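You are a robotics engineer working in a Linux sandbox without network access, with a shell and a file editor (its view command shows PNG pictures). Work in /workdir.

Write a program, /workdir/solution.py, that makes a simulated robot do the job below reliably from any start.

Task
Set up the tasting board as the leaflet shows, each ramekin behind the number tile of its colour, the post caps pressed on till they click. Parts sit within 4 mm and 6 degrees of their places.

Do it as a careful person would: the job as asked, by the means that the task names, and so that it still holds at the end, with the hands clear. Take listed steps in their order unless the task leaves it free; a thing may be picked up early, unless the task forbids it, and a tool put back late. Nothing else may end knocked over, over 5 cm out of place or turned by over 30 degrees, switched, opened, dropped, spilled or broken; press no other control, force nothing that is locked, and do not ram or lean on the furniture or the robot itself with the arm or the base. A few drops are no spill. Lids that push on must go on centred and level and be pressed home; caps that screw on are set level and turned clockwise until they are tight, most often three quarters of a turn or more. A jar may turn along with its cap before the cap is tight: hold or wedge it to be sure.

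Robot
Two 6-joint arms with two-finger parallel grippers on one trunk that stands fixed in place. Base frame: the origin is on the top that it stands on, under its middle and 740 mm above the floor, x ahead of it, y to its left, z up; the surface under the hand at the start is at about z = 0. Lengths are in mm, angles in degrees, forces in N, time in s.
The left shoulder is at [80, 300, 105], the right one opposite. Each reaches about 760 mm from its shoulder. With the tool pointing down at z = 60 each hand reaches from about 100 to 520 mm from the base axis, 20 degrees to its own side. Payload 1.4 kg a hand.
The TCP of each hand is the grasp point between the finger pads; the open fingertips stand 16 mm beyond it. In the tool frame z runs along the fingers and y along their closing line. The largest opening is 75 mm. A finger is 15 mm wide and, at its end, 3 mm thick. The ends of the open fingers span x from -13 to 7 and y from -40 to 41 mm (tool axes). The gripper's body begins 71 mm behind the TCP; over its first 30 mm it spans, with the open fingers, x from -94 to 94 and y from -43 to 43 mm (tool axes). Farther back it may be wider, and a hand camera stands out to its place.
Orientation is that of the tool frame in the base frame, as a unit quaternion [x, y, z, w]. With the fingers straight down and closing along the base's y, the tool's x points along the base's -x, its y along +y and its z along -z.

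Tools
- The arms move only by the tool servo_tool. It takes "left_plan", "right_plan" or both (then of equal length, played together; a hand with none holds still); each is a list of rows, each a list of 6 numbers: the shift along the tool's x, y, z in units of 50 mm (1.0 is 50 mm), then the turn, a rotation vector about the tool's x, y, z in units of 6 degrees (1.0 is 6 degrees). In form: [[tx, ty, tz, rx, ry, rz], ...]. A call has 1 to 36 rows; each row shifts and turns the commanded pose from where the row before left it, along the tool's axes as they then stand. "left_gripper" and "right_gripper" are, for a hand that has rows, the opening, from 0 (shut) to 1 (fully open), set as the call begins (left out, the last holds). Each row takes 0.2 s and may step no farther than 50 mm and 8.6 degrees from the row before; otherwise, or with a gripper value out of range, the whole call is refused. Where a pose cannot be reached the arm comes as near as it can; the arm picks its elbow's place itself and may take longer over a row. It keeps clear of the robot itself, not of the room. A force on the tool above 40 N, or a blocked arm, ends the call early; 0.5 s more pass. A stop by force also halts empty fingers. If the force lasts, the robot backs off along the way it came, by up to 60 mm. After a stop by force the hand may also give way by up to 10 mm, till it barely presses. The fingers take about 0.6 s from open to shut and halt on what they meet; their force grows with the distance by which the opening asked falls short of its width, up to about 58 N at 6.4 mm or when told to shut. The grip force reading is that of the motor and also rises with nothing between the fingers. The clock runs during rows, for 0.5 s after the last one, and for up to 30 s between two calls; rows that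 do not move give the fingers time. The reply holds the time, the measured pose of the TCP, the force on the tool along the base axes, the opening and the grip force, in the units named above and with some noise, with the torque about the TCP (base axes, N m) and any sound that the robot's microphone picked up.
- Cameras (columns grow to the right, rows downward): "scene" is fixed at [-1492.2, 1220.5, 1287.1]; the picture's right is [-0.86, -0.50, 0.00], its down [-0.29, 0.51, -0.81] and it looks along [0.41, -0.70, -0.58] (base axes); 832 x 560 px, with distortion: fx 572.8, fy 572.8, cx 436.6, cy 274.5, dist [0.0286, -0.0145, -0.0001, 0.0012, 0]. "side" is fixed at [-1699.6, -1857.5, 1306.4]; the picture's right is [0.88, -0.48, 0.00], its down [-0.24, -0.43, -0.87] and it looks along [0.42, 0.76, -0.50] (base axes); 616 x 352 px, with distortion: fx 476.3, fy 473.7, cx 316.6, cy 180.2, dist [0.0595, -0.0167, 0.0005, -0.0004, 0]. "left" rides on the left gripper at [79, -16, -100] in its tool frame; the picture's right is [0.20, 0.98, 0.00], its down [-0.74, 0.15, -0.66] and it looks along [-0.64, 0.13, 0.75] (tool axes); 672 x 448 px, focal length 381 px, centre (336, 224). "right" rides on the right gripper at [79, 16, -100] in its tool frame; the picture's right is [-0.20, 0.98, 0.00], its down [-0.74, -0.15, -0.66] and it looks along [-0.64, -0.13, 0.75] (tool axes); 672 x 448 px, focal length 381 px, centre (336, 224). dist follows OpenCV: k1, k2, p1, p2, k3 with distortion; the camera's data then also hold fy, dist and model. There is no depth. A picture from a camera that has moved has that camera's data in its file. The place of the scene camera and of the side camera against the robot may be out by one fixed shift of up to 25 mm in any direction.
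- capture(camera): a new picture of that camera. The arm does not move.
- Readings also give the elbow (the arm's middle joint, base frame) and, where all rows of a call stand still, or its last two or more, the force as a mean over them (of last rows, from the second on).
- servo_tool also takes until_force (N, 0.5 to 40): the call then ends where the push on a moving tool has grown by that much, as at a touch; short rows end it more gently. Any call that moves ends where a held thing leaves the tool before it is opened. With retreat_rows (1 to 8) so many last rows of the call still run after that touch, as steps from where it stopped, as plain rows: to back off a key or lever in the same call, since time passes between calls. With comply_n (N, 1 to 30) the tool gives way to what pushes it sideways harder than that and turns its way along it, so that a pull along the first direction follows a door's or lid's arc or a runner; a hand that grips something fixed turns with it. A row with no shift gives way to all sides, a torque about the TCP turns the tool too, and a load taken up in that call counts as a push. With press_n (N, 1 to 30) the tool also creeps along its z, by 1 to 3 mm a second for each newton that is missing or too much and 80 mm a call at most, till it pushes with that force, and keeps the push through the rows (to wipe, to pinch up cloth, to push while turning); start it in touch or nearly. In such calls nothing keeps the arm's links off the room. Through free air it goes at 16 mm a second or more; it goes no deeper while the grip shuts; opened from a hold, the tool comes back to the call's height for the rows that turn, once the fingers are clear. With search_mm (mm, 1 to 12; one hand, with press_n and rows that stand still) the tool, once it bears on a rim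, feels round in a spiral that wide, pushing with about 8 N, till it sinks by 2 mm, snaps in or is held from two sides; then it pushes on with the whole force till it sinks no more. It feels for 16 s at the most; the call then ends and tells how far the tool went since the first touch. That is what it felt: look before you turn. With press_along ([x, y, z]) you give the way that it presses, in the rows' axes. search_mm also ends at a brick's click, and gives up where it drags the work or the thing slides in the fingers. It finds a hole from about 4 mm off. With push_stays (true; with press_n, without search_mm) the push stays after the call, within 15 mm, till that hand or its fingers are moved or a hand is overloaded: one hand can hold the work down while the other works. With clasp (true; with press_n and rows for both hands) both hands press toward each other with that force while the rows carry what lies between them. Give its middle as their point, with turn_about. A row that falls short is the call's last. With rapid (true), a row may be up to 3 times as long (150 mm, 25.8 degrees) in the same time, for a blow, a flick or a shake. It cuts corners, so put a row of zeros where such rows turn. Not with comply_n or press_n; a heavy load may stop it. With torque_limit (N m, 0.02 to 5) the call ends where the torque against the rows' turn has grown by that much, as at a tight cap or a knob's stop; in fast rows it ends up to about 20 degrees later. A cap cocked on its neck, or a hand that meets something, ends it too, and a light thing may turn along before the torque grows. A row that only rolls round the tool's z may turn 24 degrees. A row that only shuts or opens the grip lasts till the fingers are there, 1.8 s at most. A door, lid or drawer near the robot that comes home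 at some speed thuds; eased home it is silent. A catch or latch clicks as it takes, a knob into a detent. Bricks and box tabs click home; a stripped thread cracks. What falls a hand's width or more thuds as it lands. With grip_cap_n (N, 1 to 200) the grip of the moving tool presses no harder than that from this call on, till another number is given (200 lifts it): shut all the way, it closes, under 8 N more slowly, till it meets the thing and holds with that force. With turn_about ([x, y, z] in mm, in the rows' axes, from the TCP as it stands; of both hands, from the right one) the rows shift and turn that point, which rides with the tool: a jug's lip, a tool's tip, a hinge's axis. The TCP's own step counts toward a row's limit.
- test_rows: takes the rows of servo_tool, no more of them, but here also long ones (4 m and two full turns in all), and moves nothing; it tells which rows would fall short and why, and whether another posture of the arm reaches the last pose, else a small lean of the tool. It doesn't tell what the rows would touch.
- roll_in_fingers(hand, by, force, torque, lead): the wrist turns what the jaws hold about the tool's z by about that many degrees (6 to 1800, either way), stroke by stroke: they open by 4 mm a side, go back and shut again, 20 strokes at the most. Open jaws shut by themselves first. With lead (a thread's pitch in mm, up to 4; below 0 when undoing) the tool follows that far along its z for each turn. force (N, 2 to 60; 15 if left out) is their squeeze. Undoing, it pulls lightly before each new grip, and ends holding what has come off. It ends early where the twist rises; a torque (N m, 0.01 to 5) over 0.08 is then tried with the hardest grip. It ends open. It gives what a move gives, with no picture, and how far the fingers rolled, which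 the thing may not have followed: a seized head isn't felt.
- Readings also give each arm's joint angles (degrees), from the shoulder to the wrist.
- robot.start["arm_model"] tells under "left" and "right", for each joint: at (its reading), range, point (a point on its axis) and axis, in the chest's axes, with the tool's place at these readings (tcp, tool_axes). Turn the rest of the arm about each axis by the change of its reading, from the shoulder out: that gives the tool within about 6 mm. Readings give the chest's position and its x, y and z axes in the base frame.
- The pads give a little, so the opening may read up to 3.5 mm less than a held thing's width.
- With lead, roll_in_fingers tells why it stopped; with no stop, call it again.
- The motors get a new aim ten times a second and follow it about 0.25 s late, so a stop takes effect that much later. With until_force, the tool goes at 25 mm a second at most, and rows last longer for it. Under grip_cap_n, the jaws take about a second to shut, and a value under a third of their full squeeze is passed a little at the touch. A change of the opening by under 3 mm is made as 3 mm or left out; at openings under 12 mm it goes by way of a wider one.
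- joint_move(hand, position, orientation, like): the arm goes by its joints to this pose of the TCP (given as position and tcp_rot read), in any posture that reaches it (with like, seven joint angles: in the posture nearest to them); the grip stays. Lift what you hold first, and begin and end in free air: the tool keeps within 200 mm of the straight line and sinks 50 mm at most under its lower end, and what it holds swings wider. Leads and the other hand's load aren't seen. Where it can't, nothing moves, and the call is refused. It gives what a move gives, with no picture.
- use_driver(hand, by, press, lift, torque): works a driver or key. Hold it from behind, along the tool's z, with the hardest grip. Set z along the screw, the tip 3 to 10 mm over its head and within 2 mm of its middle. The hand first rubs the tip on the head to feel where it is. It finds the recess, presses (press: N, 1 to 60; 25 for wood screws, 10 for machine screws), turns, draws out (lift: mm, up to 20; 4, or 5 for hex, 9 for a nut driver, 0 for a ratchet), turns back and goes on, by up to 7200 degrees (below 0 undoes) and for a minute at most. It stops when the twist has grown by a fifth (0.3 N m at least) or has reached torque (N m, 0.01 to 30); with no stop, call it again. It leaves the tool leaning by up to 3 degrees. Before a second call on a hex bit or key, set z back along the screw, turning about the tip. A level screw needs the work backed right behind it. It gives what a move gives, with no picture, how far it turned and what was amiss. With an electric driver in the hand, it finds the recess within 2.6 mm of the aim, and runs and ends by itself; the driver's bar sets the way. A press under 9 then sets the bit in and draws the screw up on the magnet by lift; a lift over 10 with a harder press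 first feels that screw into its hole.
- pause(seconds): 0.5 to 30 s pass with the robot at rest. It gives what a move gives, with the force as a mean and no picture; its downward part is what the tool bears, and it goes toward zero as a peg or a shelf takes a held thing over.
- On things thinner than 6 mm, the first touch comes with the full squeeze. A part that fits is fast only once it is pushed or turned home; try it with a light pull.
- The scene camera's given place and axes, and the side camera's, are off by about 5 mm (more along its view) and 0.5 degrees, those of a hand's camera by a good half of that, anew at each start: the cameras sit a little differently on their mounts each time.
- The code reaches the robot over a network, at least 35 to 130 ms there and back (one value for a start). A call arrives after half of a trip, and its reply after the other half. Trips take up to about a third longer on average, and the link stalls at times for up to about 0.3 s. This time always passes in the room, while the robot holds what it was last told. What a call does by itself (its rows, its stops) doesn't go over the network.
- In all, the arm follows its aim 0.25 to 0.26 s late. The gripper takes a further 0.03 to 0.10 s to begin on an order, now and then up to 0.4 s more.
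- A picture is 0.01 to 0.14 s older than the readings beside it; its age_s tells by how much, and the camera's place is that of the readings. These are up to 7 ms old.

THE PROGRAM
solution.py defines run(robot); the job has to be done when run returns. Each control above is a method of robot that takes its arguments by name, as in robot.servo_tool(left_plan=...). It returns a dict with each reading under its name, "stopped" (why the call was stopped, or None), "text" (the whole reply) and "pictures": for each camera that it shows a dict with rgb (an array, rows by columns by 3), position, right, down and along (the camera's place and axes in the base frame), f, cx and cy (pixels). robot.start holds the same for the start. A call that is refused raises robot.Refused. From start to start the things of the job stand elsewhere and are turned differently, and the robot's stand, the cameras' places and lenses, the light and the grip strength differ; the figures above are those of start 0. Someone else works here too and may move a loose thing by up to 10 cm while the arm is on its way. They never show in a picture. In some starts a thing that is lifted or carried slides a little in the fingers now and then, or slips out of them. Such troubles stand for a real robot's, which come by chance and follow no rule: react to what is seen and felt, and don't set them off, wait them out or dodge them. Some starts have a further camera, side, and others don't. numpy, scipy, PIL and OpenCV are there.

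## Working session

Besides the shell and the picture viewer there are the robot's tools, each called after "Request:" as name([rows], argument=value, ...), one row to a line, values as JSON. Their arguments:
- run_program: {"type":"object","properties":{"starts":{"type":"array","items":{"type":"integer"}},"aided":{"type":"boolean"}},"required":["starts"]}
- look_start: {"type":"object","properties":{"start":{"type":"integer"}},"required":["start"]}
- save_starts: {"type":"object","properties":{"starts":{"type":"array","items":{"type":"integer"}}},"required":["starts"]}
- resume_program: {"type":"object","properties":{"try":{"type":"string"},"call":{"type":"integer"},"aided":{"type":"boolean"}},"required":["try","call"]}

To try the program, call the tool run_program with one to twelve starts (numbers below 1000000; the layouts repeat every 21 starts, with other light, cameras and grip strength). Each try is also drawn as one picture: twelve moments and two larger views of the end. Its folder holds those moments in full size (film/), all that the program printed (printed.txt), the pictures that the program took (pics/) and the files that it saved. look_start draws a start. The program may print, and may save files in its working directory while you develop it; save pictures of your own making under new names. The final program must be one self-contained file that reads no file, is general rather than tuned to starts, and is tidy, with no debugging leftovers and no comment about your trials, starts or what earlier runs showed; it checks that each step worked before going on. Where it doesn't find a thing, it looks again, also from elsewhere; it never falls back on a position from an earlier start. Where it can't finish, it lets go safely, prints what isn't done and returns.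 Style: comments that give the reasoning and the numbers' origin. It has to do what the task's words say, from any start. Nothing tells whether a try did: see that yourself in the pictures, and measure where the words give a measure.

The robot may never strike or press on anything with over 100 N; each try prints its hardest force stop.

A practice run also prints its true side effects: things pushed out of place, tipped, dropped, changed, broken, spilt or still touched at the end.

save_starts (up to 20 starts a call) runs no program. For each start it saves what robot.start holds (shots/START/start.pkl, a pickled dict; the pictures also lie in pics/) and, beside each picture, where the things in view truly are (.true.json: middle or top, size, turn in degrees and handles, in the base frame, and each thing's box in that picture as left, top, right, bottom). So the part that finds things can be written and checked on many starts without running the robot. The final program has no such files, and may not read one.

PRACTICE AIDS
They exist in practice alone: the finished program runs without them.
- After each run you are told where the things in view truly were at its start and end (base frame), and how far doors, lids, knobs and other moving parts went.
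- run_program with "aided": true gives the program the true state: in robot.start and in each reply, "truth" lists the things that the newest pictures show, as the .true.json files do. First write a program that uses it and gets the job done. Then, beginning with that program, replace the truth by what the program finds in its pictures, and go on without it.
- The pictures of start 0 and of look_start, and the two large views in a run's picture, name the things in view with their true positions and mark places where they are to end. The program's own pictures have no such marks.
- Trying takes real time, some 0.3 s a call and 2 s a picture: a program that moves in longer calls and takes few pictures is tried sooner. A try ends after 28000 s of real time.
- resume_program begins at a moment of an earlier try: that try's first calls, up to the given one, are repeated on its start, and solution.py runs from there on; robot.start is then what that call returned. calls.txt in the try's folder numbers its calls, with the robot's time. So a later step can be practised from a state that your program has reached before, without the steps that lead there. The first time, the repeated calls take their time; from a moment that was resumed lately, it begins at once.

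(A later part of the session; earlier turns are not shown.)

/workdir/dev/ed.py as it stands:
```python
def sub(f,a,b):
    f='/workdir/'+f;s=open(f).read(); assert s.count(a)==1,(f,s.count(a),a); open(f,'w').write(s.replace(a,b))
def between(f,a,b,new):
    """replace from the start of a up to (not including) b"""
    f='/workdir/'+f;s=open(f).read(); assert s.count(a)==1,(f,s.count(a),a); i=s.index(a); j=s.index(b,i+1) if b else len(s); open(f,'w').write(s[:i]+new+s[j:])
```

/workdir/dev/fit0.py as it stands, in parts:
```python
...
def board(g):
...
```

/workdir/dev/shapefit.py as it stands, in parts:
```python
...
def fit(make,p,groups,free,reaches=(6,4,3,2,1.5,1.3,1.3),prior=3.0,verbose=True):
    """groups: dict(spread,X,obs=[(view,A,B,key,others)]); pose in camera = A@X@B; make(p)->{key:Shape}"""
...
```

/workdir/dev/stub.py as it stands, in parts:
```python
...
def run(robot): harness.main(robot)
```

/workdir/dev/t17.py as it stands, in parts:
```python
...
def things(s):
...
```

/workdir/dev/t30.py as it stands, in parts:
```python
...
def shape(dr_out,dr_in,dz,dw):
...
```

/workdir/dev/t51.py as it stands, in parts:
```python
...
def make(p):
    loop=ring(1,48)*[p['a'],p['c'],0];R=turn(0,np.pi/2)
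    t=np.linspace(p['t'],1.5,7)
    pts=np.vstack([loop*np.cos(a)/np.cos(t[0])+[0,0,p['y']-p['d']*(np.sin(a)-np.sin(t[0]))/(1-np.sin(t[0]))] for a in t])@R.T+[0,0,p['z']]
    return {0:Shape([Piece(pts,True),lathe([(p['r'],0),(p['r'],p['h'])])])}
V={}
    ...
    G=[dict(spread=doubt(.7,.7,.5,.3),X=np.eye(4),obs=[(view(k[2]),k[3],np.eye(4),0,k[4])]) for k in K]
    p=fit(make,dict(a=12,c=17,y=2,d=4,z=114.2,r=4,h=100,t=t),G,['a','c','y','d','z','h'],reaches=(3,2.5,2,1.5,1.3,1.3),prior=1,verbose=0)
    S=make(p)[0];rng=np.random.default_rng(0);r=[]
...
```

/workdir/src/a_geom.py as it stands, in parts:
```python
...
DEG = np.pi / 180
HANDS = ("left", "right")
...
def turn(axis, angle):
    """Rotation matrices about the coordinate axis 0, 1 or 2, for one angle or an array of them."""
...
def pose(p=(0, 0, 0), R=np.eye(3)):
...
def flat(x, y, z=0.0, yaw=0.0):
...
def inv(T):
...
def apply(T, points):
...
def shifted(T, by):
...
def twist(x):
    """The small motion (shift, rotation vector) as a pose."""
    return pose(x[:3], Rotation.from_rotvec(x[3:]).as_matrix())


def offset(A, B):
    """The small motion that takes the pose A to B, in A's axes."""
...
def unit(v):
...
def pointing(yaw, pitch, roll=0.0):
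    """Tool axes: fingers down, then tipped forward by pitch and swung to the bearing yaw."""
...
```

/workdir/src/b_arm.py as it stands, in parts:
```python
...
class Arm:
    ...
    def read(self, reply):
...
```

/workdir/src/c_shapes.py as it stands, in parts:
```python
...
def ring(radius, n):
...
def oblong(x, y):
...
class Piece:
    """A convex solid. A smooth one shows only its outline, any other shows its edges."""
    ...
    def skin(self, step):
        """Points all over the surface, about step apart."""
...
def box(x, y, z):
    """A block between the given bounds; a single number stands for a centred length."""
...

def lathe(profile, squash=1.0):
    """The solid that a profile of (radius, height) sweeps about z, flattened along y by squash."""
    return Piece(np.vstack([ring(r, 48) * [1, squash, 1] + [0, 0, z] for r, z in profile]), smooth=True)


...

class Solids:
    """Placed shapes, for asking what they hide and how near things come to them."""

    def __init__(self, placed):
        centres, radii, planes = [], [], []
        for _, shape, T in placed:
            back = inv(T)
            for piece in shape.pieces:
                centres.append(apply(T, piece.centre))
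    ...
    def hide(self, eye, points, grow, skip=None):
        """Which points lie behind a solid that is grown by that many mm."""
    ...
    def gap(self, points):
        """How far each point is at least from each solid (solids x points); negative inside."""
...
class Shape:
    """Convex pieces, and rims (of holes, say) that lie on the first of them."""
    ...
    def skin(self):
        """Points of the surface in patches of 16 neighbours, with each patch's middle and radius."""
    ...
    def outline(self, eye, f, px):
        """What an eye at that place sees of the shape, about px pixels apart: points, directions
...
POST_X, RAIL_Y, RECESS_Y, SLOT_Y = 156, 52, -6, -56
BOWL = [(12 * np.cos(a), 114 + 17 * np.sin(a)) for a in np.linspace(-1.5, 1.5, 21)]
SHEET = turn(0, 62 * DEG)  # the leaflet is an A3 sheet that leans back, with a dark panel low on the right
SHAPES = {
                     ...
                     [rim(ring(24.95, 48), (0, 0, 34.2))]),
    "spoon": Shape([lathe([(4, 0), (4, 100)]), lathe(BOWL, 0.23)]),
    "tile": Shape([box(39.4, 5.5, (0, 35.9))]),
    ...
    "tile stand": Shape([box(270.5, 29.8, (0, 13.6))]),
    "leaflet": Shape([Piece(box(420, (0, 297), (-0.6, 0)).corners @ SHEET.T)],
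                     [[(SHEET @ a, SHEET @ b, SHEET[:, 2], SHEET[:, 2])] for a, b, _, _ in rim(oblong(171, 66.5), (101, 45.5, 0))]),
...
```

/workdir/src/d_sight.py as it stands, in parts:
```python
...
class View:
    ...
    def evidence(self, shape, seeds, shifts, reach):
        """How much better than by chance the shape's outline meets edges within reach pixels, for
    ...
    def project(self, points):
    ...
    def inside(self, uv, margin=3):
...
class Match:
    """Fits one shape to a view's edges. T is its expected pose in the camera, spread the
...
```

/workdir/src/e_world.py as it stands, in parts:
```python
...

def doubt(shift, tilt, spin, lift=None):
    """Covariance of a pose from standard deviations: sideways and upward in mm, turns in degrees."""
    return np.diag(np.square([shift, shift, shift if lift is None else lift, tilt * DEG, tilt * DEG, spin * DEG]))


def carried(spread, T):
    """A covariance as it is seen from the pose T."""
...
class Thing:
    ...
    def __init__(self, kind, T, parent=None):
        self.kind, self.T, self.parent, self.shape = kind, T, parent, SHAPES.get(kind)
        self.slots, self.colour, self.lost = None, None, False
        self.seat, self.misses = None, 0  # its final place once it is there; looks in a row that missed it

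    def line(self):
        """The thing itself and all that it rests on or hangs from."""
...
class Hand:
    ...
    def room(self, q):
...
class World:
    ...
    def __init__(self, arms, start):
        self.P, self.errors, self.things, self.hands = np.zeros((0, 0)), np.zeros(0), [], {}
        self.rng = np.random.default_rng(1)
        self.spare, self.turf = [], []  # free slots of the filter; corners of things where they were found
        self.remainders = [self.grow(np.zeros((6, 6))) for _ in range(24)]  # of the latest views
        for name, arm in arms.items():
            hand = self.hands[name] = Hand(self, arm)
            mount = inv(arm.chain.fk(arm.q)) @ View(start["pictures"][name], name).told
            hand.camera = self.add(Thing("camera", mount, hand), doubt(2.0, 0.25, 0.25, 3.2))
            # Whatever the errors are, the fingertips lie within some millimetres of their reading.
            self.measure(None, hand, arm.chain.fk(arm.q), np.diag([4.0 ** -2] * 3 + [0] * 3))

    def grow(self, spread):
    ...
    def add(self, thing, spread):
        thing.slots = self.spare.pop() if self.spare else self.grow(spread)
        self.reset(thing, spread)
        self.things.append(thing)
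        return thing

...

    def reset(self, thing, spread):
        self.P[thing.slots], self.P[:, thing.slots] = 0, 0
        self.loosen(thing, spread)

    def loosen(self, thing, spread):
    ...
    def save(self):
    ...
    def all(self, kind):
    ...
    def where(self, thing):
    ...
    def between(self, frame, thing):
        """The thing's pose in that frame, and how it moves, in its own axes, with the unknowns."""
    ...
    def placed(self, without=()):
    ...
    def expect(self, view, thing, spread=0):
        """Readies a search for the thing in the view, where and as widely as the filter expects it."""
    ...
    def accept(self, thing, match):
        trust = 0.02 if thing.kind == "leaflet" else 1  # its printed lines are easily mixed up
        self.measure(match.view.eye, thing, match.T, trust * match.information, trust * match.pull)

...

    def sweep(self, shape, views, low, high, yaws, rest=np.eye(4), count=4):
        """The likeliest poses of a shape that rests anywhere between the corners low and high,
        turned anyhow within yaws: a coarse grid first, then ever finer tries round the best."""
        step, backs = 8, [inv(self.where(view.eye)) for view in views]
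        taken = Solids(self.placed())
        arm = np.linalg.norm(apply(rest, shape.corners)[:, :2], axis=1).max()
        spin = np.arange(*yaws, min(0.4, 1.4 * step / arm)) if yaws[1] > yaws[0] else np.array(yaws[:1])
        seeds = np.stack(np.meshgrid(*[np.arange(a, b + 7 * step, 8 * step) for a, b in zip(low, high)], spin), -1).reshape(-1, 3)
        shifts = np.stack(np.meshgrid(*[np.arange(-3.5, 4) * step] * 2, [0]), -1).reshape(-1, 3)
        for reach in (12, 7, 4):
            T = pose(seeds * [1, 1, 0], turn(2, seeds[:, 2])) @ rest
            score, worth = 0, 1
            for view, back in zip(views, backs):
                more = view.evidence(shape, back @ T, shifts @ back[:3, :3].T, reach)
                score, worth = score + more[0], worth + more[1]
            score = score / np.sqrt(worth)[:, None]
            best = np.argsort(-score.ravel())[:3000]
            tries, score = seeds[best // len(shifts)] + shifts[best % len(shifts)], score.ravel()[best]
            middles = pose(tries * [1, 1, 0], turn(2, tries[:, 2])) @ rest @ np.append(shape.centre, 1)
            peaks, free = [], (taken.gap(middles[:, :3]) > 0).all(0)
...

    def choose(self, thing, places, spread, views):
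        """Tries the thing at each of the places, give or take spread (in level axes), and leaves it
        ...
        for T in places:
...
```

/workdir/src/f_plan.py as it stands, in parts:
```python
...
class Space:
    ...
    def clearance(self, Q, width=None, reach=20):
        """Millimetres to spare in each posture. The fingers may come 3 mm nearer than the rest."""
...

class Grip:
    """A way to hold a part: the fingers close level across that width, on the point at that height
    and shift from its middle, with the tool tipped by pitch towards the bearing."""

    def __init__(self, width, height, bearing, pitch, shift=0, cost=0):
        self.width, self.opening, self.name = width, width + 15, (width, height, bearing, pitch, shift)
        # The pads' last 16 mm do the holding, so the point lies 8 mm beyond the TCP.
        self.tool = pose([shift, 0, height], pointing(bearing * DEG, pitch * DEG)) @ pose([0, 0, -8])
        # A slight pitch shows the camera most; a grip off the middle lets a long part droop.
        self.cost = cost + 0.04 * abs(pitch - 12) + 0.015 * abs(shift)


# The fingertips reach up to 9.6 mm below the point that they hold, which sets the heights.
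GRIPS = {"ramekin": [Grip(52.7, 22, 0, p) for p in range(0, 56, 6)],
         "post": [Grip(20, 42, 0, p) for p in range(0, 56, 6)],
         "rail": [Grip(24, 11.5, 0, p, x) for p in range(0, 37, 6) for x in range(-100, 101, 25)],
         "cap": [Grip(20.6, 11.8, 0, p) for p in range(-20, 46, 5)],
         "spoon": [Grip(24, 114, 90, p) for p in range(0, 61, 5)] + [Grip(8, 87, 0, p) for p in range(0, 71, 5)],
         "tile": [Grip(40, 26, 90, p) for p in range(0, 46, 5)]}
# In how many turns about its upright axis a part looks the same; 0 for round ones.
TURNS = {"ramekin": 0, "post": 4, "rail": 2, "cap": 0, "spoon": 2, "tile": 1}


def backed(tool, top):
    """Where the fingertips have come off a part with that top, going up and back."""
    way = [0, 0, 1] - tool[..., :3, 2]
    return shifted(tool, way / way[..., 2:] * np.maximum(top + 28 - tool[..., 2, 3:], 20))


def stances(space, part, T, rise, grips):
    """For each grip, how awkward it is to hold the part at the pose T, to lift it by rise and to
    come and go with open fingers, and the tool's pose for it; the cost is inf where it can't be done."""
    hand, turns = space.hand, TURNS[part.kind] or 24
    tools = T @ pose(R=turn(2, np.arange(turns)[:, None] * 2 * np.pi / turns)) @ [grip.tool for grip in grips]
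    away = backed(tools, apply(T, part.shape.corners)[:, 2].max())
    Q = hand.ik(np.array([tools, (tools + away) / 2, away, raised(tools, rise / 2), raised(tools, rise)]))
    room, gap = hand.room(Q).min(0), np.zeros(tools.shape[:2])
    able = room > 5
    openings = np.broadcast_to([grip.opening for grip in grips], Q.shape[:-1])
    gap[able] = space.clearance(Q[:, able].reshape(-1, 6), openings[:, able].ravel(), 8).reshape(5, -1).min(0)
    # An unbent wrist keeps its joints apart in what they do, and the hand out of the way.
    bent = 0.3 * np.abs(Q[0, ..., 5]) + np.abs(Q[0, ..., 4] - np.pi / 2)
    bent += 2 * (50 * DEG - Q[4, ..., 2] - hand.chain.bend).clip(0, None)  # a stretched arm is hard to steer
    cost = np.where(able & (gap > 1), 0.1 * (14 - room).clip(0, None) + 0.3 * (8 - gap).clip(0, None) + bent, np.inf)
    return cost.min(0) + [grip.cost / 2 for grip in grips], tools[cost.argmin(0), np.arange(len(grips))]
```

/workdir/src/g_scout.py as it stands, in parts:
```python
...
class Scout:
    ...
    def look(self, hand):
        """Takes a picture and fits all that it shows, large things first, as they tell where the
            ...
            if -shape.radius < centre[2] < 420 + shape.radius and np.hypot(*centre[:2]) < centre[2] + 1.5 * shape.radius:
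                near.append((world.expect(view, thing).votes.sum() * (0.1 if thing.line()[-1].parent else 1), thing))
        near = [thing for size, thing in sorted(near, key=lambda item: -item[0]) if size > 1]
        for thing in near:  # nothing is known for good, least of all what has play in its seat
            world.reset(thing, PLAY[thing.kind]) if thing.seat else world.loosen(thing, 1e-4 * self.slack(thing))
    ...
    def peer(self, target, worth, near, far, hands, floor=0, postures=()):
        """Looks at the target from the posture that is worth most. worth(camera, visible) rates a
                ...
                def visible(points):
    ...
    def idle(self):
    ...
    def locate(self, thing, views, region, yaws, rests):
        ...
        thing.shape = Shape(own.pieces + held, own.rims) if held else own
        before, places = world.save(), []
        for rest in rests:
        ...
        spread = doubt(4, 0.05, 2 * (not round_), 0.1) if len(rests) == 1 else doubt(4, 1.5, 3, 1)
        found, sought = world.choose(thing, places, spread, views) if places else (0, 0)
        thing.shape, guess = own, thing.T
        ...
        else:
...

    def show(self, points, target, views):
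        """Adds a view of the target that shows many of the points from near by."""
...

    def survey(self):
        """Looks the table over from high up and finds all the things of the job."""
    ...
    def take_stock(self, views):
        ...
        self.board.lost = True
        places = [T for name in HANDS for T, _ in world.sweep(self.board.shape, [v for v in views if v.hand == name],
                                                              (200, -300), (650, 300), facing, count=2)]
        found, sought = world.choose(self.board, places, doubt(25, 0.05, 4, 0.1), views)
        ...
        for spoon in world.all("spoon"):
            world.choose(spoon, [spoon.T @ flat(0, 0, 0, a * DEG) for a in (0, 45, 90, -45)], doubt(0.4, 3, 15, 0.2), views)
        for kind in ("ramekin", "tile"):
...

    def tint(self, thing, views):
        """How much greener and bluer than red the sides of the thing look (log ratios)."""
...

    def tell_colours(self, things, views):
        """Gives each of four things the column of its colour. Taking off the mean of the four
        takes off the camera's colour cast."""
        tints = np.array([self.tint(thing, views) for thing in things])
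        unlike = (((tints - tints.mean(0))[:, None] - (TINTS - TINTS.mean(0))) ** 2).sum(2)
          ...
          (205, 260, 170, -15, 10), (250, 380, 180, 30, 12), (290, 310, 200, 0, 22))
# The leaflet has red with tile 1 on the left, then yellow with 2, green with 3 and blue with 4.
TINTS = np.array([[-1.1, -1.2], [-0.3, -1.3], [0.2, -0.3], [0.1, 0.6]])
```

```bash
cd /workdir/dev && python3 - <<'EOF'
s=open('t51.py').read()
s=s.replace("lathe([(p['r'],0),(p['r'],p['h'])])])}","lathe([(p['r'],0),(p['r'],p['h'])])],[[(R@a+[0,0,p['z']],R@b+[0,0,p['z']],R@c,R@d) for a,b,c,d in rim(ring(1,48)*[p['a2'],p['c']+p['a2']-p['a'],0],(0,0,p['y']),1)]])}")
s=s.replace("y=2,d=4,z=114.2","a2=11.8,y=1.8,d=5,z=114.3").replace("'z','h']","'z','h','a2']").replace("reaches=(3,2.5,2,1.5,1.3,1.3)","reaches=(2,2,1.5,1.5,1.3,1.3)")
s=s.replace("    p=fit(","""    S=make(dict(a=12,c=16.9,a2=11.8,y=1.8,d=5,z=114.3,r=4,h=100,t=t))[0]
    for g,k in zip(G,K): g['X']=inv(k[3])@Match(g['obs'][0][0],S,k[3],doubt(1,1,.5,.4),k[4]).run(np.random.default_rng(0)).T
    p=fit(""")
s+='''
    out=[]
    for g,k in sorted([(g,k) for g,k in zip(G,K) if k[5][1]>.55 or k[5][3]>.85],key=lambda a:a[1][5][4])[1:15]:
        T=k[3]@g['X'];e=inv(T)[:3,3];d=unit(e-[0,0,114]);a=unit(np.cross([0,0,1],d));b=np.cross(d,a)
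        X=apply(T,np.array([0,0,110])+np.arange(-13,13,.14)[None,:,None]*a+np.arange(24,-20,-.14)[:,None,None]*b);uv=(X[...,:2]/X[...,2:]*381+[336,224]).astype(np.float32)
        im=cv2.remap(k[2],uv[...,0],uv[...,1],cv2.INTER_CUBIC)[:,:,::-1].copy()
        p=S.outline(e,381,3)[0];p=e+(p-e)*((([0,0,110]-e)@d)/((p-e)@d))[:,None]-[0,0,110]
        for q in p: cv2.circle(im,(int((q@a+13)/.14),int((24-q@b)/.14)),1,(0,255,0),-1)
        out.append(im)
    cv2.imwrite('/tmp/a%s.png'%t,np.vstack([np.hstack(out[i:i+7]) for i in(0,7)]))
'''
open('t51.py','w').write(s)
EOF
export OMP_NUM_THREADS=1; python3 t51.py 0.02 > /tmp/o1 & python3 t51.py 0.5; wait; cat /tmp/o1
```

```text
109
a=12.02(0.02) c=16.86(0.02) y=1.75(0.04) d=5.96(0.04) z=114.34(0.05) h=100.42(0.18) a2=12.06(0.02)
0.5 share 0.813853070939617 [0.77 1.49 2.25]
  0 0 20 dist 207 sig 4.9 [3.68 4.83 8.5 ]
  0 0.3 14 dist 194 sig 1.9 [0.83 2.31 3.51]
  0 0.6 17 dist 196 sig 1.1 [0.71 1.97 2.58]
  0.3 0 2 dist 212 sig 1.1 [1.78 2.03 2.18]
  0.3 0.3 8 dist 234 sig 0.9 [2.02 2.27 2.4 ]
  0.3 0.6 15 dist 210 sig 0.7 [1.21 1.6  2.04]
  0.6 0 3 dist 156 sig 0.7 [0.96 1.03 1.08]
  0.6 0.3 7 dist 242 sig 0.8 [0.71 0.89 2.67]
  0.6 0.6 8 dist 207 sig 0.7 [0.58 0.79 1.09]
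  0.8 0 8 dist 220 sig 0.8 [0.53 1.32 3.22]
  0.8 0.3 5 dist 204 sig 0.7 [0.14 0.21 2.83]
109
a=11.93(0.01) c=16.77(0.02) y=1.83(0.04) d=5.42(0.04) z=114.52(0.03) h=100.63(0.12) a2=12.06(0.02)
0.02 share 0.8133698222732557 [0.56 0.94 1.43]
  0 0 20 dist 207 sig 4.7 [ 4.87  9.04 10.66]
  0 0.3 14 dist 194 sig 1.9 [0.68 1.78 3.47]
  0 0.6 17 dist 196 sig 1.1 [0.62 0.95 1.86]
  0.3 0 2 dist 212 sig 1.1 [1.65 2.15 2.45]
  0.3 0.3 8 dist 234 sig 1.0 [1.51 1.6  1.7 ]
  0.3 0.6 15 dist 210 sig 0.8 [0.34 0.63 1.04]
  0.6 0 3 dist 156 sig 0.7 [1.1  1.52 1.77]
  0.6 0.3 7 dist 242 sig 0.7 [0.59 0.73 0.84]
  0.6 0.6 8 dist 207 sig 0.7 [0.84 1.1  1.2 ]
  0.8 0 8 dist 220 sig 0.7 [0.45 0.6  0.82]
  0.8 0.3 5 dist 204 sig 0.6 [0.2  0.26 0.98]
```

View /tmp/a0.5.png

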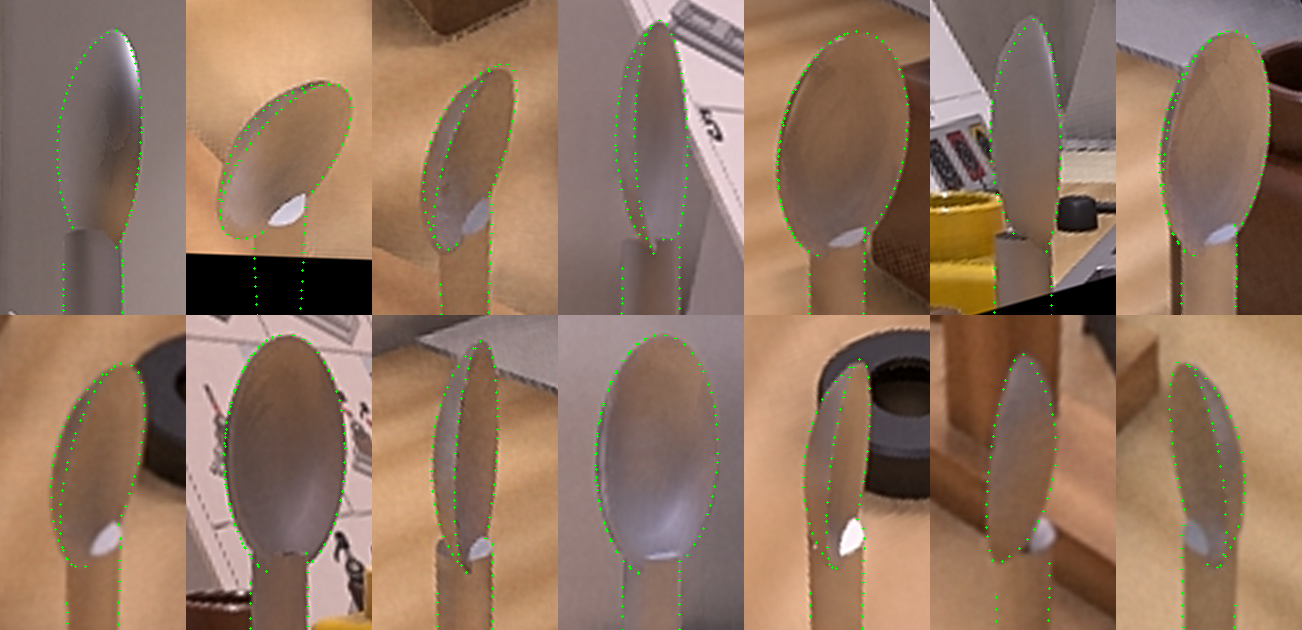

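```bash
cd /workdir && cat > /tmp/e.py <<'EOF'
import sys;sys.path.insert(0,'/workdir/dev')
from ed import *
sub('src/a_geom.py',"pose(x[:3], Rotation.from_rotvec(x[3:]).as_matrix())","pose(x[..., :3], Rotation.from_rotvec(x[..., 3:]).as_matrix())")
# ---- shapes
sub('src/c_shapes.py',"""BOWL = [(12 * np.cos(a), 114 + 17 * np.sin(a)) for a in np.linspace(-1.5, 1.5, 21)]
""","""BOWL = pose([0, -1.85, 114.5], turn(0, 90 * DEG))  # a spoon's bowl is half an ellipsoid, hollow towards -y
OVAL = ring(1, 48) * [12, 16.85, 0]
""")
sub('src/c_shapes.py',"SHEET = turn(0, 62 * DEG) ","SHEET = pose(R=turn(0, 62 * DEG)) ")
sub('src/c_shapes.py',"""Shape([lathe([(4, 0), (4, 100)]), lathe(BOWL, 0.23)]),""",
"""Shape([Piece(apply(BOWL, np.vstack([OVAL * np.cos(a) - [0, 0, 5.45 * np.sin(a)] for a in np.linspace(0, 1.5, 7)])), True),
                    lathe([(4, 0), (4, 100.6)])], [rim(OVAL, (0, 0, 0), 1, BOWL)]),""")
between('src/c_shapes.py','''    "leaflet": Shape(''','}\n# Where','''    "leaflet": Shape([Piece(apply(SHEET, box(420, (0, 297), (-0.6, 0)).corners))],
                     [[edge] for edge in rim(oblong(171, 66.5), (101, 45.5, 0), 0, SHEET)]),
''')
between('src/c_shapes.py','def lathe(','class Solids','''def lathe(profile):
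    """The solid that a profile of (radius, height) sweeps about z."""
    return Piece(np.vstack([ring(r, 48) + [0, 0, z] for r, z in profile]), smooth=True)


def rim(loop, at, wall=0, frame=np.eye(4)):
    """The edges of a loop that lies level in that frame. With wall 1 or -1 they only count where
    the wall below them, facing out or in, is seen as well."""
    loop, up = apply(frame, loop + at), frame[:3, 2]
    return [(a, b, up, wall * unit(np.cross(b - a, up)) if wall else up)
            for a, b in zip(loop, np.roll(loop, -1, 0))]


''')
# ---- world
sub('src/e_world.py',"""        self.slots, self.colour, self.lost = None, None, False
""","""        self.slots, self.colour, self.lost, self.gauged = None, None, False, False
""")
sub('src/e_world.py',"""        trust = 0.02 if thing.kind == "leaflet" else 1  # its printed lines are easily mixed up
""","""        trust = TRUST.get(thing.kind, 1)
""")
sub('src/e_world.py',"""def doubt(shift""","""# The leaflet's print and a ramekin's lip have lines close together, which are easily mixed up.
TRUST = {"leaflet": 0.02, "ramekin": 0.3}


def doubt(shift""")
sub('src/e_world.py',"""        self.spare, self.turf = [], []  # free slots of the filter; corners of things where they were found
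""","""        self.turf = []  # the corners of things where they were found
""")
between('src/e_world.py',"        thing.slots = self.spare.pop()","    def reset(","""        thing.slots = self.grow(spread)
        self.things.append(thing)
        return thing

""")
between('src/e_world.py',"    def sweep(","    def choose(",'''    def sweep(self, shape, views, low, high, yaws, rests=(np.eye(4),), count=4):
        """The likeliest poses of a shape anywhere between the corners low and high, turned anyhow
        within yaws: a coarse grid first, then ever finer tries round the best. If it has several
        ways to rest, it may also lie at any slant and height between them."""
        step, backs = 8, [inv(self.where(view.eye)) for view in views]
        taken, fallen, arm = Solids(self.placed()), len(rests) > 1, shape.radius
        spin = np.arange(*yaws, min(0.4, 1.4 * step / arm)) if yaws[1] > yaws[0] else np.array(yaws[:1])
        blocks = np.stack(np.meshgrid(*[np.arange(a + 28, b + 32, 8 * step) for a, b in zip(low, high)], [0]), -1)
        T = (pose(blocks.reshape(-1, 1, 1, 3), turn(2, spin[:, None])) @ rests).reshape(-1, 4, 4)
        shifts = np.stack(np.meshgrid(*[np.arange(-3.5, 4) * step] * 2, [0]), -1).reshape(-1, 3)
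        freedom = np.array([1, 1, fallen, fallen / arm, fallen / arm, (len(spin) > 1) / arm])
        for reach, keep, apart in [(12, 96, 12), (7, 56, 7)] + [(5, 40, 7)] * fallen + [(4, count, 1.2 * min(25, arm))]:
            score, worth = 0, 1
            for view, back in zip(views, backs):
                more = view.evidence(shape, back @ T, shifts @ back[:3, :3].T, reach)
                score, worth = score + more[0], worth + more[1]
            best = np.argsort(-(score / np.sqrt(worth)[:, None]).ravel())[:20000]
            T = shifted(T[best // len(shifts)], shifts[best % len(shifts)])
            middles = T[:, :3] @ np.append(shape.centre, 1)
            spots = np.hstack([middles, 0.7 * arm * T[:, :3, :3].reshape(-1, 9)])
            peaks, free = [], (taken.gap(middles) > 0).all(0)
            while free.any() and len(peaks) < keep * (1 + fallen):
                peaks.append(free.argmax())
                free &= np.linalg.norm(spots - spots[peaks[-1]], axis=1) > apart
            found, about = T[peaks], pose(middles[peaks, None])
            jitter = twist(self.rng.standard_normal((40 + 60 * fallen, 6)) * freedom * reach / 3)
            T, shifts = (about @ jitter @ inv(about) @ found[:, None]).reshape(-1, 4, 4), np.zeros((1, 3))
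        return list(found)

''')
# ---- plan
between('src/f_plan.py',"class Grip:","def backed(",'''class Grip:
    """A way to hold a part: the fingers close level across that width, on the point at that height
    and shift from its middle, with the tool tipped by pitch towards the bearing."""

    def __init__(self, width, height, bearing, pitch, shift=0):
        self.width, self.opening, self.name = width, width + 15, (width, bearing, pitch, shift)
        # The pads' last 16 mm do the holding, so the point lies 8 mm beyond the TCP.
        self.tool = pose([shift, 0, height], pointing(bearing * DEG, pitch * DEG)) @ pose([0, 0, -8])
        # A slight pitch shows the camera most; a grip off the middle lets a long part droop.
        self.cost = 0.04 * abs(pitch - 12) + 0.015 * abs(shift)


# The fingertips reach up to 9.6 mm below the point that they hold, which sets the heights.
GRIPS = {"ramekin": [Grip(52.7, 22, 0, p) for p in range(0, 56, 6)],
         "post": [Grip(20, 42, 0, p) for p in range(0, 56, 6)],
         "rail": [Grip(24, 11.5, 0, p, x) for p in range(0, 37, 6) for x in range(-100, 101, 25)],
         "cap": [Grip(20.6, 11.8, 0, p) for p in range(-20, 46, 5)],
         "spoon": [Grip(width, z, b + half, p) for width, z, b, most in ((24, 114, 90, 60), (8, 87, 0, 70))
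                   for half in (0, 180) for p in range(0, most + 1, 5)],
         "tile": [Grip(40, 26, 90, p) for p in range(0, 46, 5)]}
# In how many turns about its upright axis a part looks the same; 0 for round ones.
TURNS = {"ramekin": 0, "post": 4, "rail": 2, "cap": 0, "spoon": 1, "tile": 2}
# Of a part on its side: how high its axis lies, and where it can be held, as width, distance from
# its middle towards its top, and bearing (0 to close across the axis, 90 to close along it).
LYING = {"ramekin": (26.7, [(52.7, 2, 0), (34, 0, 90)]), "post": (9.9, [(20, -16, 0), (20, 0, 0), (20, 12, 0)]),
         "cap": (10.3, [(20.6, 2.9, 0), (20.6, -2.4, 0), (17.8, 0, 90)]), "tile": (2.9, [(40, 6, 0), (36, 0, 90)]),
         "spoon": (4, [(8, -50, 0), (8, -28, 0), (8, -8, 0), (24, 48, 0)])}


def laid(part, T):
    """The pose in which a part lies level along x, with its middle at the origin and the same side
    up as in the pose T."""
    side = np.arctan2(-T[2, 1], -T[2, 0])
    if part.kind in ("post", "tile"):
        faces = np.radians([90, -90, 0, 180][:TURNS[part.kind]])
        side = faces[np.cos(faces - side).argmax()]
    return pose(R=turn(1, np.pi / 2) @ turn(2, -side)) @ pose([0, 0, -part.shape.centre[2]])


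def rescues(part, T):
    """Grips for a part that has fallen to the pose T, with the fingertips going down past it as
    far as usual or only to 1.5 or 3.5 mm over what it lies on."""
    half, holds = LYING[part.kind]
    grips = []
    for pitch in range(-40, 51, 10) if TURNS[part.kind] else range(-90, 91, 10):
        tips = 7.6 * np.cos(pitch * DEG) + 5.8 * abs(np.sin(pitch * DEG))
        for height in {0, max(0, tips + 1.5 - half), max(0, tips + 3.5 - half)}:
            for width, shift, bearing in holds:
                for grip in (Grip(width, height, bearing + half_turn, pitch, shift) for half_turn in (0, 180)):
                    grip.tool, grip.opening = inv(laid(part, T)) @ grip.tool, width + 11
                    grip.cost += 0.4 * height
                    grips.append(grip)
    return grips


''')
between('src/f_plan.py',"    room, gap = hand.room(Q)","    # An unbent",'''    room, gap = hand.room(Q).min(0), np.full(tools.shape[:2], 8.0)
    able = (room > 5) & (tools[..., 2, 2] < -0.32)
    openings = np.broadcast_to([grip.opening for grip in grips], able.shape)
    for q in Q:
        gap[able] = np.minimum(gap[able], space.clearance(q[able], openings[able], 8))
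        able &= gap > 1
''')
sub('src/f_plan.py',"np.where(able & (gap > 1), 0.1","np.where(able, 0.1")
# ---- scout
sub('src/g_scout.py',"""                near.append((world.expect(view, thing).votes.sum() * (0.1 if thing.line()[-1].parent else 1), thing))
        near = [thing for size, thing in sorted(near, key=lambda item: -item[0]) if size > 1]
""","""                size = world.expect(view, thing).sought
                if size > 8:
                    near.append((size * (0.1 if thing.line()[-1].parent else TRUST.get(thing.kind, 1)), thing))
        near = [thing for _, thing in sorted(near, key=lambda item: -item[0])]
""")
between('src/g_scout.py',"        before, places = world.save(), []","        found, sought = world.choose(thing, places",'''        before, round_ = world.save(), thing.kind in ("ramekin", "cap") and len(rests) == 1
        places = world.sweep(thing.shape, views, *region, [0, 0] if round_ else yaws, rests)
        spread = doubt(4, 0.05, 2 * (not round_), 0.1) if len(rests) == 1 else doubt(3, 5, 5)
''')
sub('src/g_scout.py',"""[T for name in HANDS for T, _ in world.sweep(self.board.shape, [v for v in views if v.hand == name],
                                                              (200""","""[T for name in HANDS for T in world.sweep(self.board.shape, [v for v in views if v.hand == name],
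                                                           (200""")
between('src/g_scout.py',"    def show(","    def survey(",'''    def fresh(self, camera, target, views):
        """How new the camera's direction onto the target is, from 0 to 1."""
        ways = [unit(self.world.where(view.eye)[:3, 3] - target) for view in views]
        return min([1] + [np.linalg.norm(unit(camera[:3, 3] - target) - way) for way in ways])

    def show(self, points, target, views):
        """Adds a view of the target that shows many of the points from near by."""
        def worth(camera, visible):
            nearness = 1 / np.linalg.norm(points - camera[:3, 3], axis=1).clip(250, None) ** 2
            return min(0.4, 0.05 + self.fresh(camera, target, views)) * (visible(points) @ nearness)

        # What hasn't been found yet may stand anywhere, so the hand stays above the tallest thing.
        if self.peer(target, worth, 200, 400, self.idle(), 160) is not None:
            views.append(self.views[-1])

    def inspect(self, thing, looks=2, enough=0.6):
        """Looks at a thing from near by, and from other sides till that share of its outline has
        been seen. Returns the largest share and the views."""
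        world, best, views = self.world, 0, []
        points = apply(world.where(thing), thing.shape.surface)
        points = points[world.rng.permutation(len(points))[:40]]
        middle = points.mean(0)

        def worth(camera, visible):
            return self.fresh(camera, middle, views) * visible(points).mean() / max(200, np.linalg.norm(camera[:3, 3] - middle))

        for _ in range(looks):
            matches = self.peer(middle, worth, 150, 330, self.idle()) if best < enough else None
            if matches is not None:
                views.append(self.views[-1])
                best = max([best] + [m.found / max(m.sought, 20) for t, m in matches.items() if t is thing])
        return best, views

    def gauge(self, spoon):
        """Measures how a spoon is turned about its stem. That shows to a degree from above or from
        half the side, and hardly at all from the front. A surprise calls for a second look."""
        world, views = self.world, []

        def worth(camera, visible):
            ray = apply(inv(bowl), camera[:3, 3])
            side, top, front = np.abs(unit(ray))
            clear = visible(apply(bowl, 1.2 * OVAL[::4])).mean() ** 3 * self.fresh(camera, bowl[:3, 3], views)
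            return clear * (side * min(1, 3 * front) + 0.5 * top ** 2) / max(190, np.linalg.norm(ray))

        for _ in range(3):
            before, bowl = spoon.T, world.where(spoon) @ BOWL
            world.loosen(spoon, doubt(0, 0.3, 4))
            if self.peer(bowl[:3, 3], worth, 140, 330, self.idle()) is not None:
                views.append(self.views[-1])
                spins = [spoon.T @ flat(0, 0, 0, a * DEG) for a in range(0, 360, 20)]
                found, sought = world.choose(spoon, spins, carried(doubt(0.3, 0.7, 7, 0.3), pose(R=before[:3, :3].T)), views)
                if found > max(20, 0.6 * sought) and abs(offset(before, spoon.T)[5]) < 10 * DEG:
                    break
        spoon.gauged = True

''')
sub('src/g_scout.py',"for a in (0, 45, 90, -45)], doubt(0.4, 3, 15, 0.2), views)","for a in range(0, 360, 45)], doubt(0.4, 3, 15, 0.2), views)")
between('src/g_scout.py',"    def tint(","    def tell_colours",'''    def tints(self, thing, views, points=None):
        """How much greener and bluer than red (log ratios) the views show those points of a thing,
        by default its sides."""
        world, pixels = self.world, np.zeros((0, 3))
        if points is None:
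            points = thing.shape.pieces[-1].skin(3)
            points = points[(points[:, 2] > 12) & (points[:, 2] < 30)]
        for view in views:
            back = inv(world.where(view.eye))
            T = back @ world.where(thing)
            X = apply(T, points[~thing.shape.solid.hide(inv(T)[:3, 3], points, -0.5)])
            X = X[view.inside(view.project(X)) & (X[:, 2] > 30)]
            others = Solids([(owner, shape, back @ U) for owner, shape, U in world.placed([thing])] + view.hands)
            u, v = view.project(X[~others.hide(np.zeros(3), X, 2)]).round().astype(int).T
            pixels = np.vstack([pixels, np.log(view.rgb[v, u] + 8.0)])
        return pixels[:, 1:] - pixels[:, :1]

    def tell_ends(self, part, views):
        """A fallen tile or ramekin has much the same outline either way up. Its top is where the
        digit or the white inside stands out from its colour."""
        body = np.median(self.tints(part, views), 0)
        flip = pose([0, 0, 2 * part.shape.centre[2]], turn(1, np.pi))
        ends = [np.linalg.norm(self.tints(part, views, apply(T, TOPS[part.kind])) - body, axis=1) for T in (np.eye(4), flip)]
        top, foot = (np.append(end, [0.25] * 5).mean() for end in ends)  # an end that isn't seen counts as middling
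        if foot > top:
            self.world.choose(part, [part.T @ flip], doubt(1, 2, 2), views)

''')
sub('src/g_scout.py',"np.array([self.tint(thing, views) for thing in things])","np.array([np.median(self.tints(thing, views), 0) for thing in things])")
sub('src/g_scout.py',"""# The leaflet has red""","""# Points on a ramekin's opening, and on the upper half of the digit that a tile has on both faces.
TOPS = {"ramekin": np.vstack([ring(r, 16) for r in (9, 17)]) + [0, 0, 34.2],
        "tile": np.array([[x, y, z] for x in range(-4, 5, 2) for y in (-2.8, 2.8) for z in range(25, 32, 2)])}
# The leaflet has red""")
sub('src/g_scout.py','''        tints = np.array([np.median''','''        for thing in things:
            if len(self.tints(thing, views)) < 30:
                views = views + self.inspect(thing)[1]
        tints = np.array([np.median''')
EOF
python3 /tmp/e.py
```

```text
(no output)
```

```bash
cd /workdir && ls -la src dev && wc -l src/* && cat src/head.txt src/a_geom.py src/b_arm.py
```

```text
dev:
total 336
drwxr-xr-x  3 agent agent 4096 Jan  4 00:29 .
drwxr-xr-x 13 agent agent 4096 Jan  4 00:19 ..
drwxr-xr-x  2 agent agent 4096 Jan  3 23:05 __pycache__
-rwxr-xr-x  1 agent agent  291 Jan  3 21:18 brief.sh
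-rw-r--r--  1 agent agent  385 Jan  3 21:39 build.py
-rw-r--r--  1 agent agent  622 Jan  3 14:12 crop.py
-rw-r--r--  1 agent agent  943 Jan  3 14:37 data.py
-rw-r--r--  1 agent agent  374 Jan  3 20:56 ed.py
-rw-r--r--  1 agent agent 1679 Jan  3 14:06 errm.py
-rw-r--r--  1 agent agent 2222 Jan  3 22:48 exp1.py
-rw-r--r--  1 agent agent 1580 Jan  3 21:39 fake.py
-rw-r--r--  1 agent agent 1359 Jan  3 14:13 fing.py
-rw-r--r--  1 agent agent 5135 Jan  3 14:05 fit0.py
-rw-r--r--  1 agent agent 6716 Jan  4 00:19 harness.py
-rw-r--r--  1 agent agent 1966 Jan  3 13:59 kin.py
-rw-r--r--  1 agent agent 1977 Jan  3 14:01 lib0.py
-rw-r--r--  1 agent agent  549 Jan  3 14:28 logw.py
-rw-r--r--  1 agent agent  701 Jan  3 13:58 mont.py
-rw-r--r--  1 agent agent  306 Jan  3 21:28 mv.py
-rw-r--r--  1 agent agent  732 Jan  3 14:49 off.py
-rw-r--r--  1 agent agent 1412 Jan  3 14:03 ov0.py
-rwxr-xr-x  1 agent agent  185 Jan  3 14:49 par.sh
-rwxr-xr-x  1 agent agent  435 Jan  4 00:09 pk.sh
-rw-r--r--  1 agent agent 2972 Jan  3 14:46 shapefit.py
-rw-r--r--  1 agent agent  117 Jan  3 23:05 smoke.py
-rw-r--r--  1 agent agent  680 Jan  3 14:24 stiff.py
-rw-r--r--  1 agent agent  108 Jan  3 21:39 stub.py
-rw-r--r--  1 agent agent 1257 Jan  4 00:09 summ.py
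-rw-r--r--  1 agent agent  978 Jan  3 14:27 t1.py
-rw-r--r--  1 agent agent  716 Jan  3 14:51 t10.py
-rw-r--r--  1 agent agent  769 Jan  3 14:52 t11.py
-rw-r--r--  1 agent agent 1826 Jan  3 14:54 t12.py
-rw-r--r--  1 agent agent  723 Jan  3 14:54 t13.py
-rw-r--r--  1 agent agent  544 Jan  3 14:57 t14.py
-rw-r--r--  1 agent agent 2024 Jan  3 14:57 t15.py
-rw-r--r--  1 agent agent  478 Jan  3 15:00 t16.py
-rw-r--r--  1 agent agent 1415 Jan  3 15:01 t17.py
-rw-r--r--  1 agent agent 2899 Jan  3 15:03 t18.py
-rw-r--r--  1 agent agent  637 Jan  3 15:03 t19.py
-rw-r--r--  1 agent agent  693 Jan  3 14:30 t2.py
-rw-r--r--  1 agent agent 1271 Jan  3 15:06 t20.py
-rw-r--r--  1 agent agent 1262 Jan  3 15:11 t21.py
-rw-r--r--  1 agent agent  349 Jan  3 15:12 t22.py
-rw-r--r--  1 agent agent 1330 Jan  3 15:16 t23.py
-rw-r--r--  1 agent agent  627 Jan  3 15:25 t24.py
-rw-r--r--  1 agent agent  978 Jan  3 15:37 t25.py
-rw-r--r--  1 agent agent 1294 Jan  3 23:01 t26.py
-rw-r--r--  1 agent agent  614 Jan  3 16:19 t27.py
-rw-r--r--  1 agent agent 1235 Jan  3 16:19 t28.py
-rw-r--r--  1 agent agent  663 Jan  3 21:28 t29.py
-rw-r--r--  1 agent agent  613 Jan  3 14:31 t3.py
-rw-r--r--  1 agent agent 1009 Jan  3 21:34 t30.py
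-rw-r--r--  1 agent agent  887 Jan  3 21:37 t31.py
-rw-r--r--  1 agent agent  602 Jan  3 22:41 t32.py
-rw-r--r--  1 agent agent  794 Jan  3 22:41 t33.py
-rw-r--r--  1 agent agent  298 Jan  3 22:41 t34.py
-rw-r--r--  1 agent agent  643 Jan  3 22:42 t35.py
-rw-r--r--  1 agent agent  835 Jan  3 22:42 t36.py
-rw-r--r--  1 agent agent  781 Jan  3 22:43 t37.py
-rw-r--r--  1 agent agent 1089 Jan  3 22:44 t38.py
-rw-r--r--  1 agent agent  570 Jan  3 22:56 t39.py
-rw-r--r--  1 agent agent  287 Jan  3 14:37 t4.py
-rw-r--r--  1 agent agent  914 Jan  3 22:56 t40.py
-rw-r--r--  1 agent agent  665 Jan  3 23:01 t41.py
-rw-r--r--  1 agent agent  867 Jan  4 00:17 t42.py
-rw-r--r--  1 agent agent 1125 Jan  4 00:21 t43.py
-rw-r--r--  1 agent agent  736 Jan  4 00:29 t44.py
-rw-r--r--  1 agent agent  554 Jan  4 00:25 t45.py
-rw-r--r--  1 agent agent  906 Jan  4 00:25 t46.py
-rw-r--r--  1 agent agent  846 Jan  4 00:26 t47.py
-rw-r--r--  1 agent agent 1777 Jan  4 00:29 t48.py
-rw-r--r--  1 agent agent  895 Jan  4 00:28 t49.py
-rw-r--r--  1 agent agent  525 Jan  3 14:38 t5.py
-rw-r--r--  1 agent agent 1186 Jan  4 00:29 t50.py
-rw-r--r--  1 agent agent 2815 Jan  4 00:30 t51.py
-rw-r--r--  1 agent agent  262 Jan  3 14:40 t6.py
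-rw-r--r--  1 agent agent 1804 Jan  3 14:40 t7.py
-rw-r--r--  1 agent agent 2478 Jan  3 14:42 t8.py
-rw-r--r--  1 agent agent 1283 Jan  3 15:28 t9.py
-rw-r--r--  1 agent agent 1519 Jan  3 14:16 tri0.py
-rw-r--r--  1 agent agent  909 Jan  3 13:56 truth.py
-rw-r--r--  1 agent agent  331 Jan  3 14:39 v1.py

src:
total 144
drwxr-xr-x  3 agent agent  4096 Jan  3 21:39 .
drwxr-xr-x 13 agent agent  4096 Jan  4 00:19 ..
drwxr-xr-x  2 agent agent  4096 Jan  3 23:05 __pycache__
-rw-r--r--  1 agent agent  7378 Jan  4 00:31 a_geom.py
-rw-r--r--  1 agent agent  5417 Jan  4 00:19 b_arm.py
-rw-r--r--  1 agent agent 14486 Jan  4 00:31 c_shapes.py
-rw-r--r--  1 agent agent 11331 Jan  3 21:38 d_sight.py
-rw-r--r--  1 agent agent 14879 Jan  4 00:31 e_world.py
-rw-r--r--  1 agent agent 11050 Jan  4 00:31 f_plan.py
-rw-r--r--  1 agent agent 21306 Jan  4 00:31 g_scout.py
-rw-r--r--  1 agent agent 29281 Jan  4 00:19 h_job.py
-rw-r--r--  1 agent agent   764 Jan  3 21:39 head.txt
      0 src/__pycache__
    181 src/a_geom.py
     98 src/b_arm.py
    262 src/c_shapes.py
    194 src/d_sight.py
    305 src/e_world.py
    181 src/f_plan.py
    371 src/g_scout.py
    539 src/h_job.py
     18 src/head.txt
   2149 totalwc: src/__pycache__: Is a directory
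```

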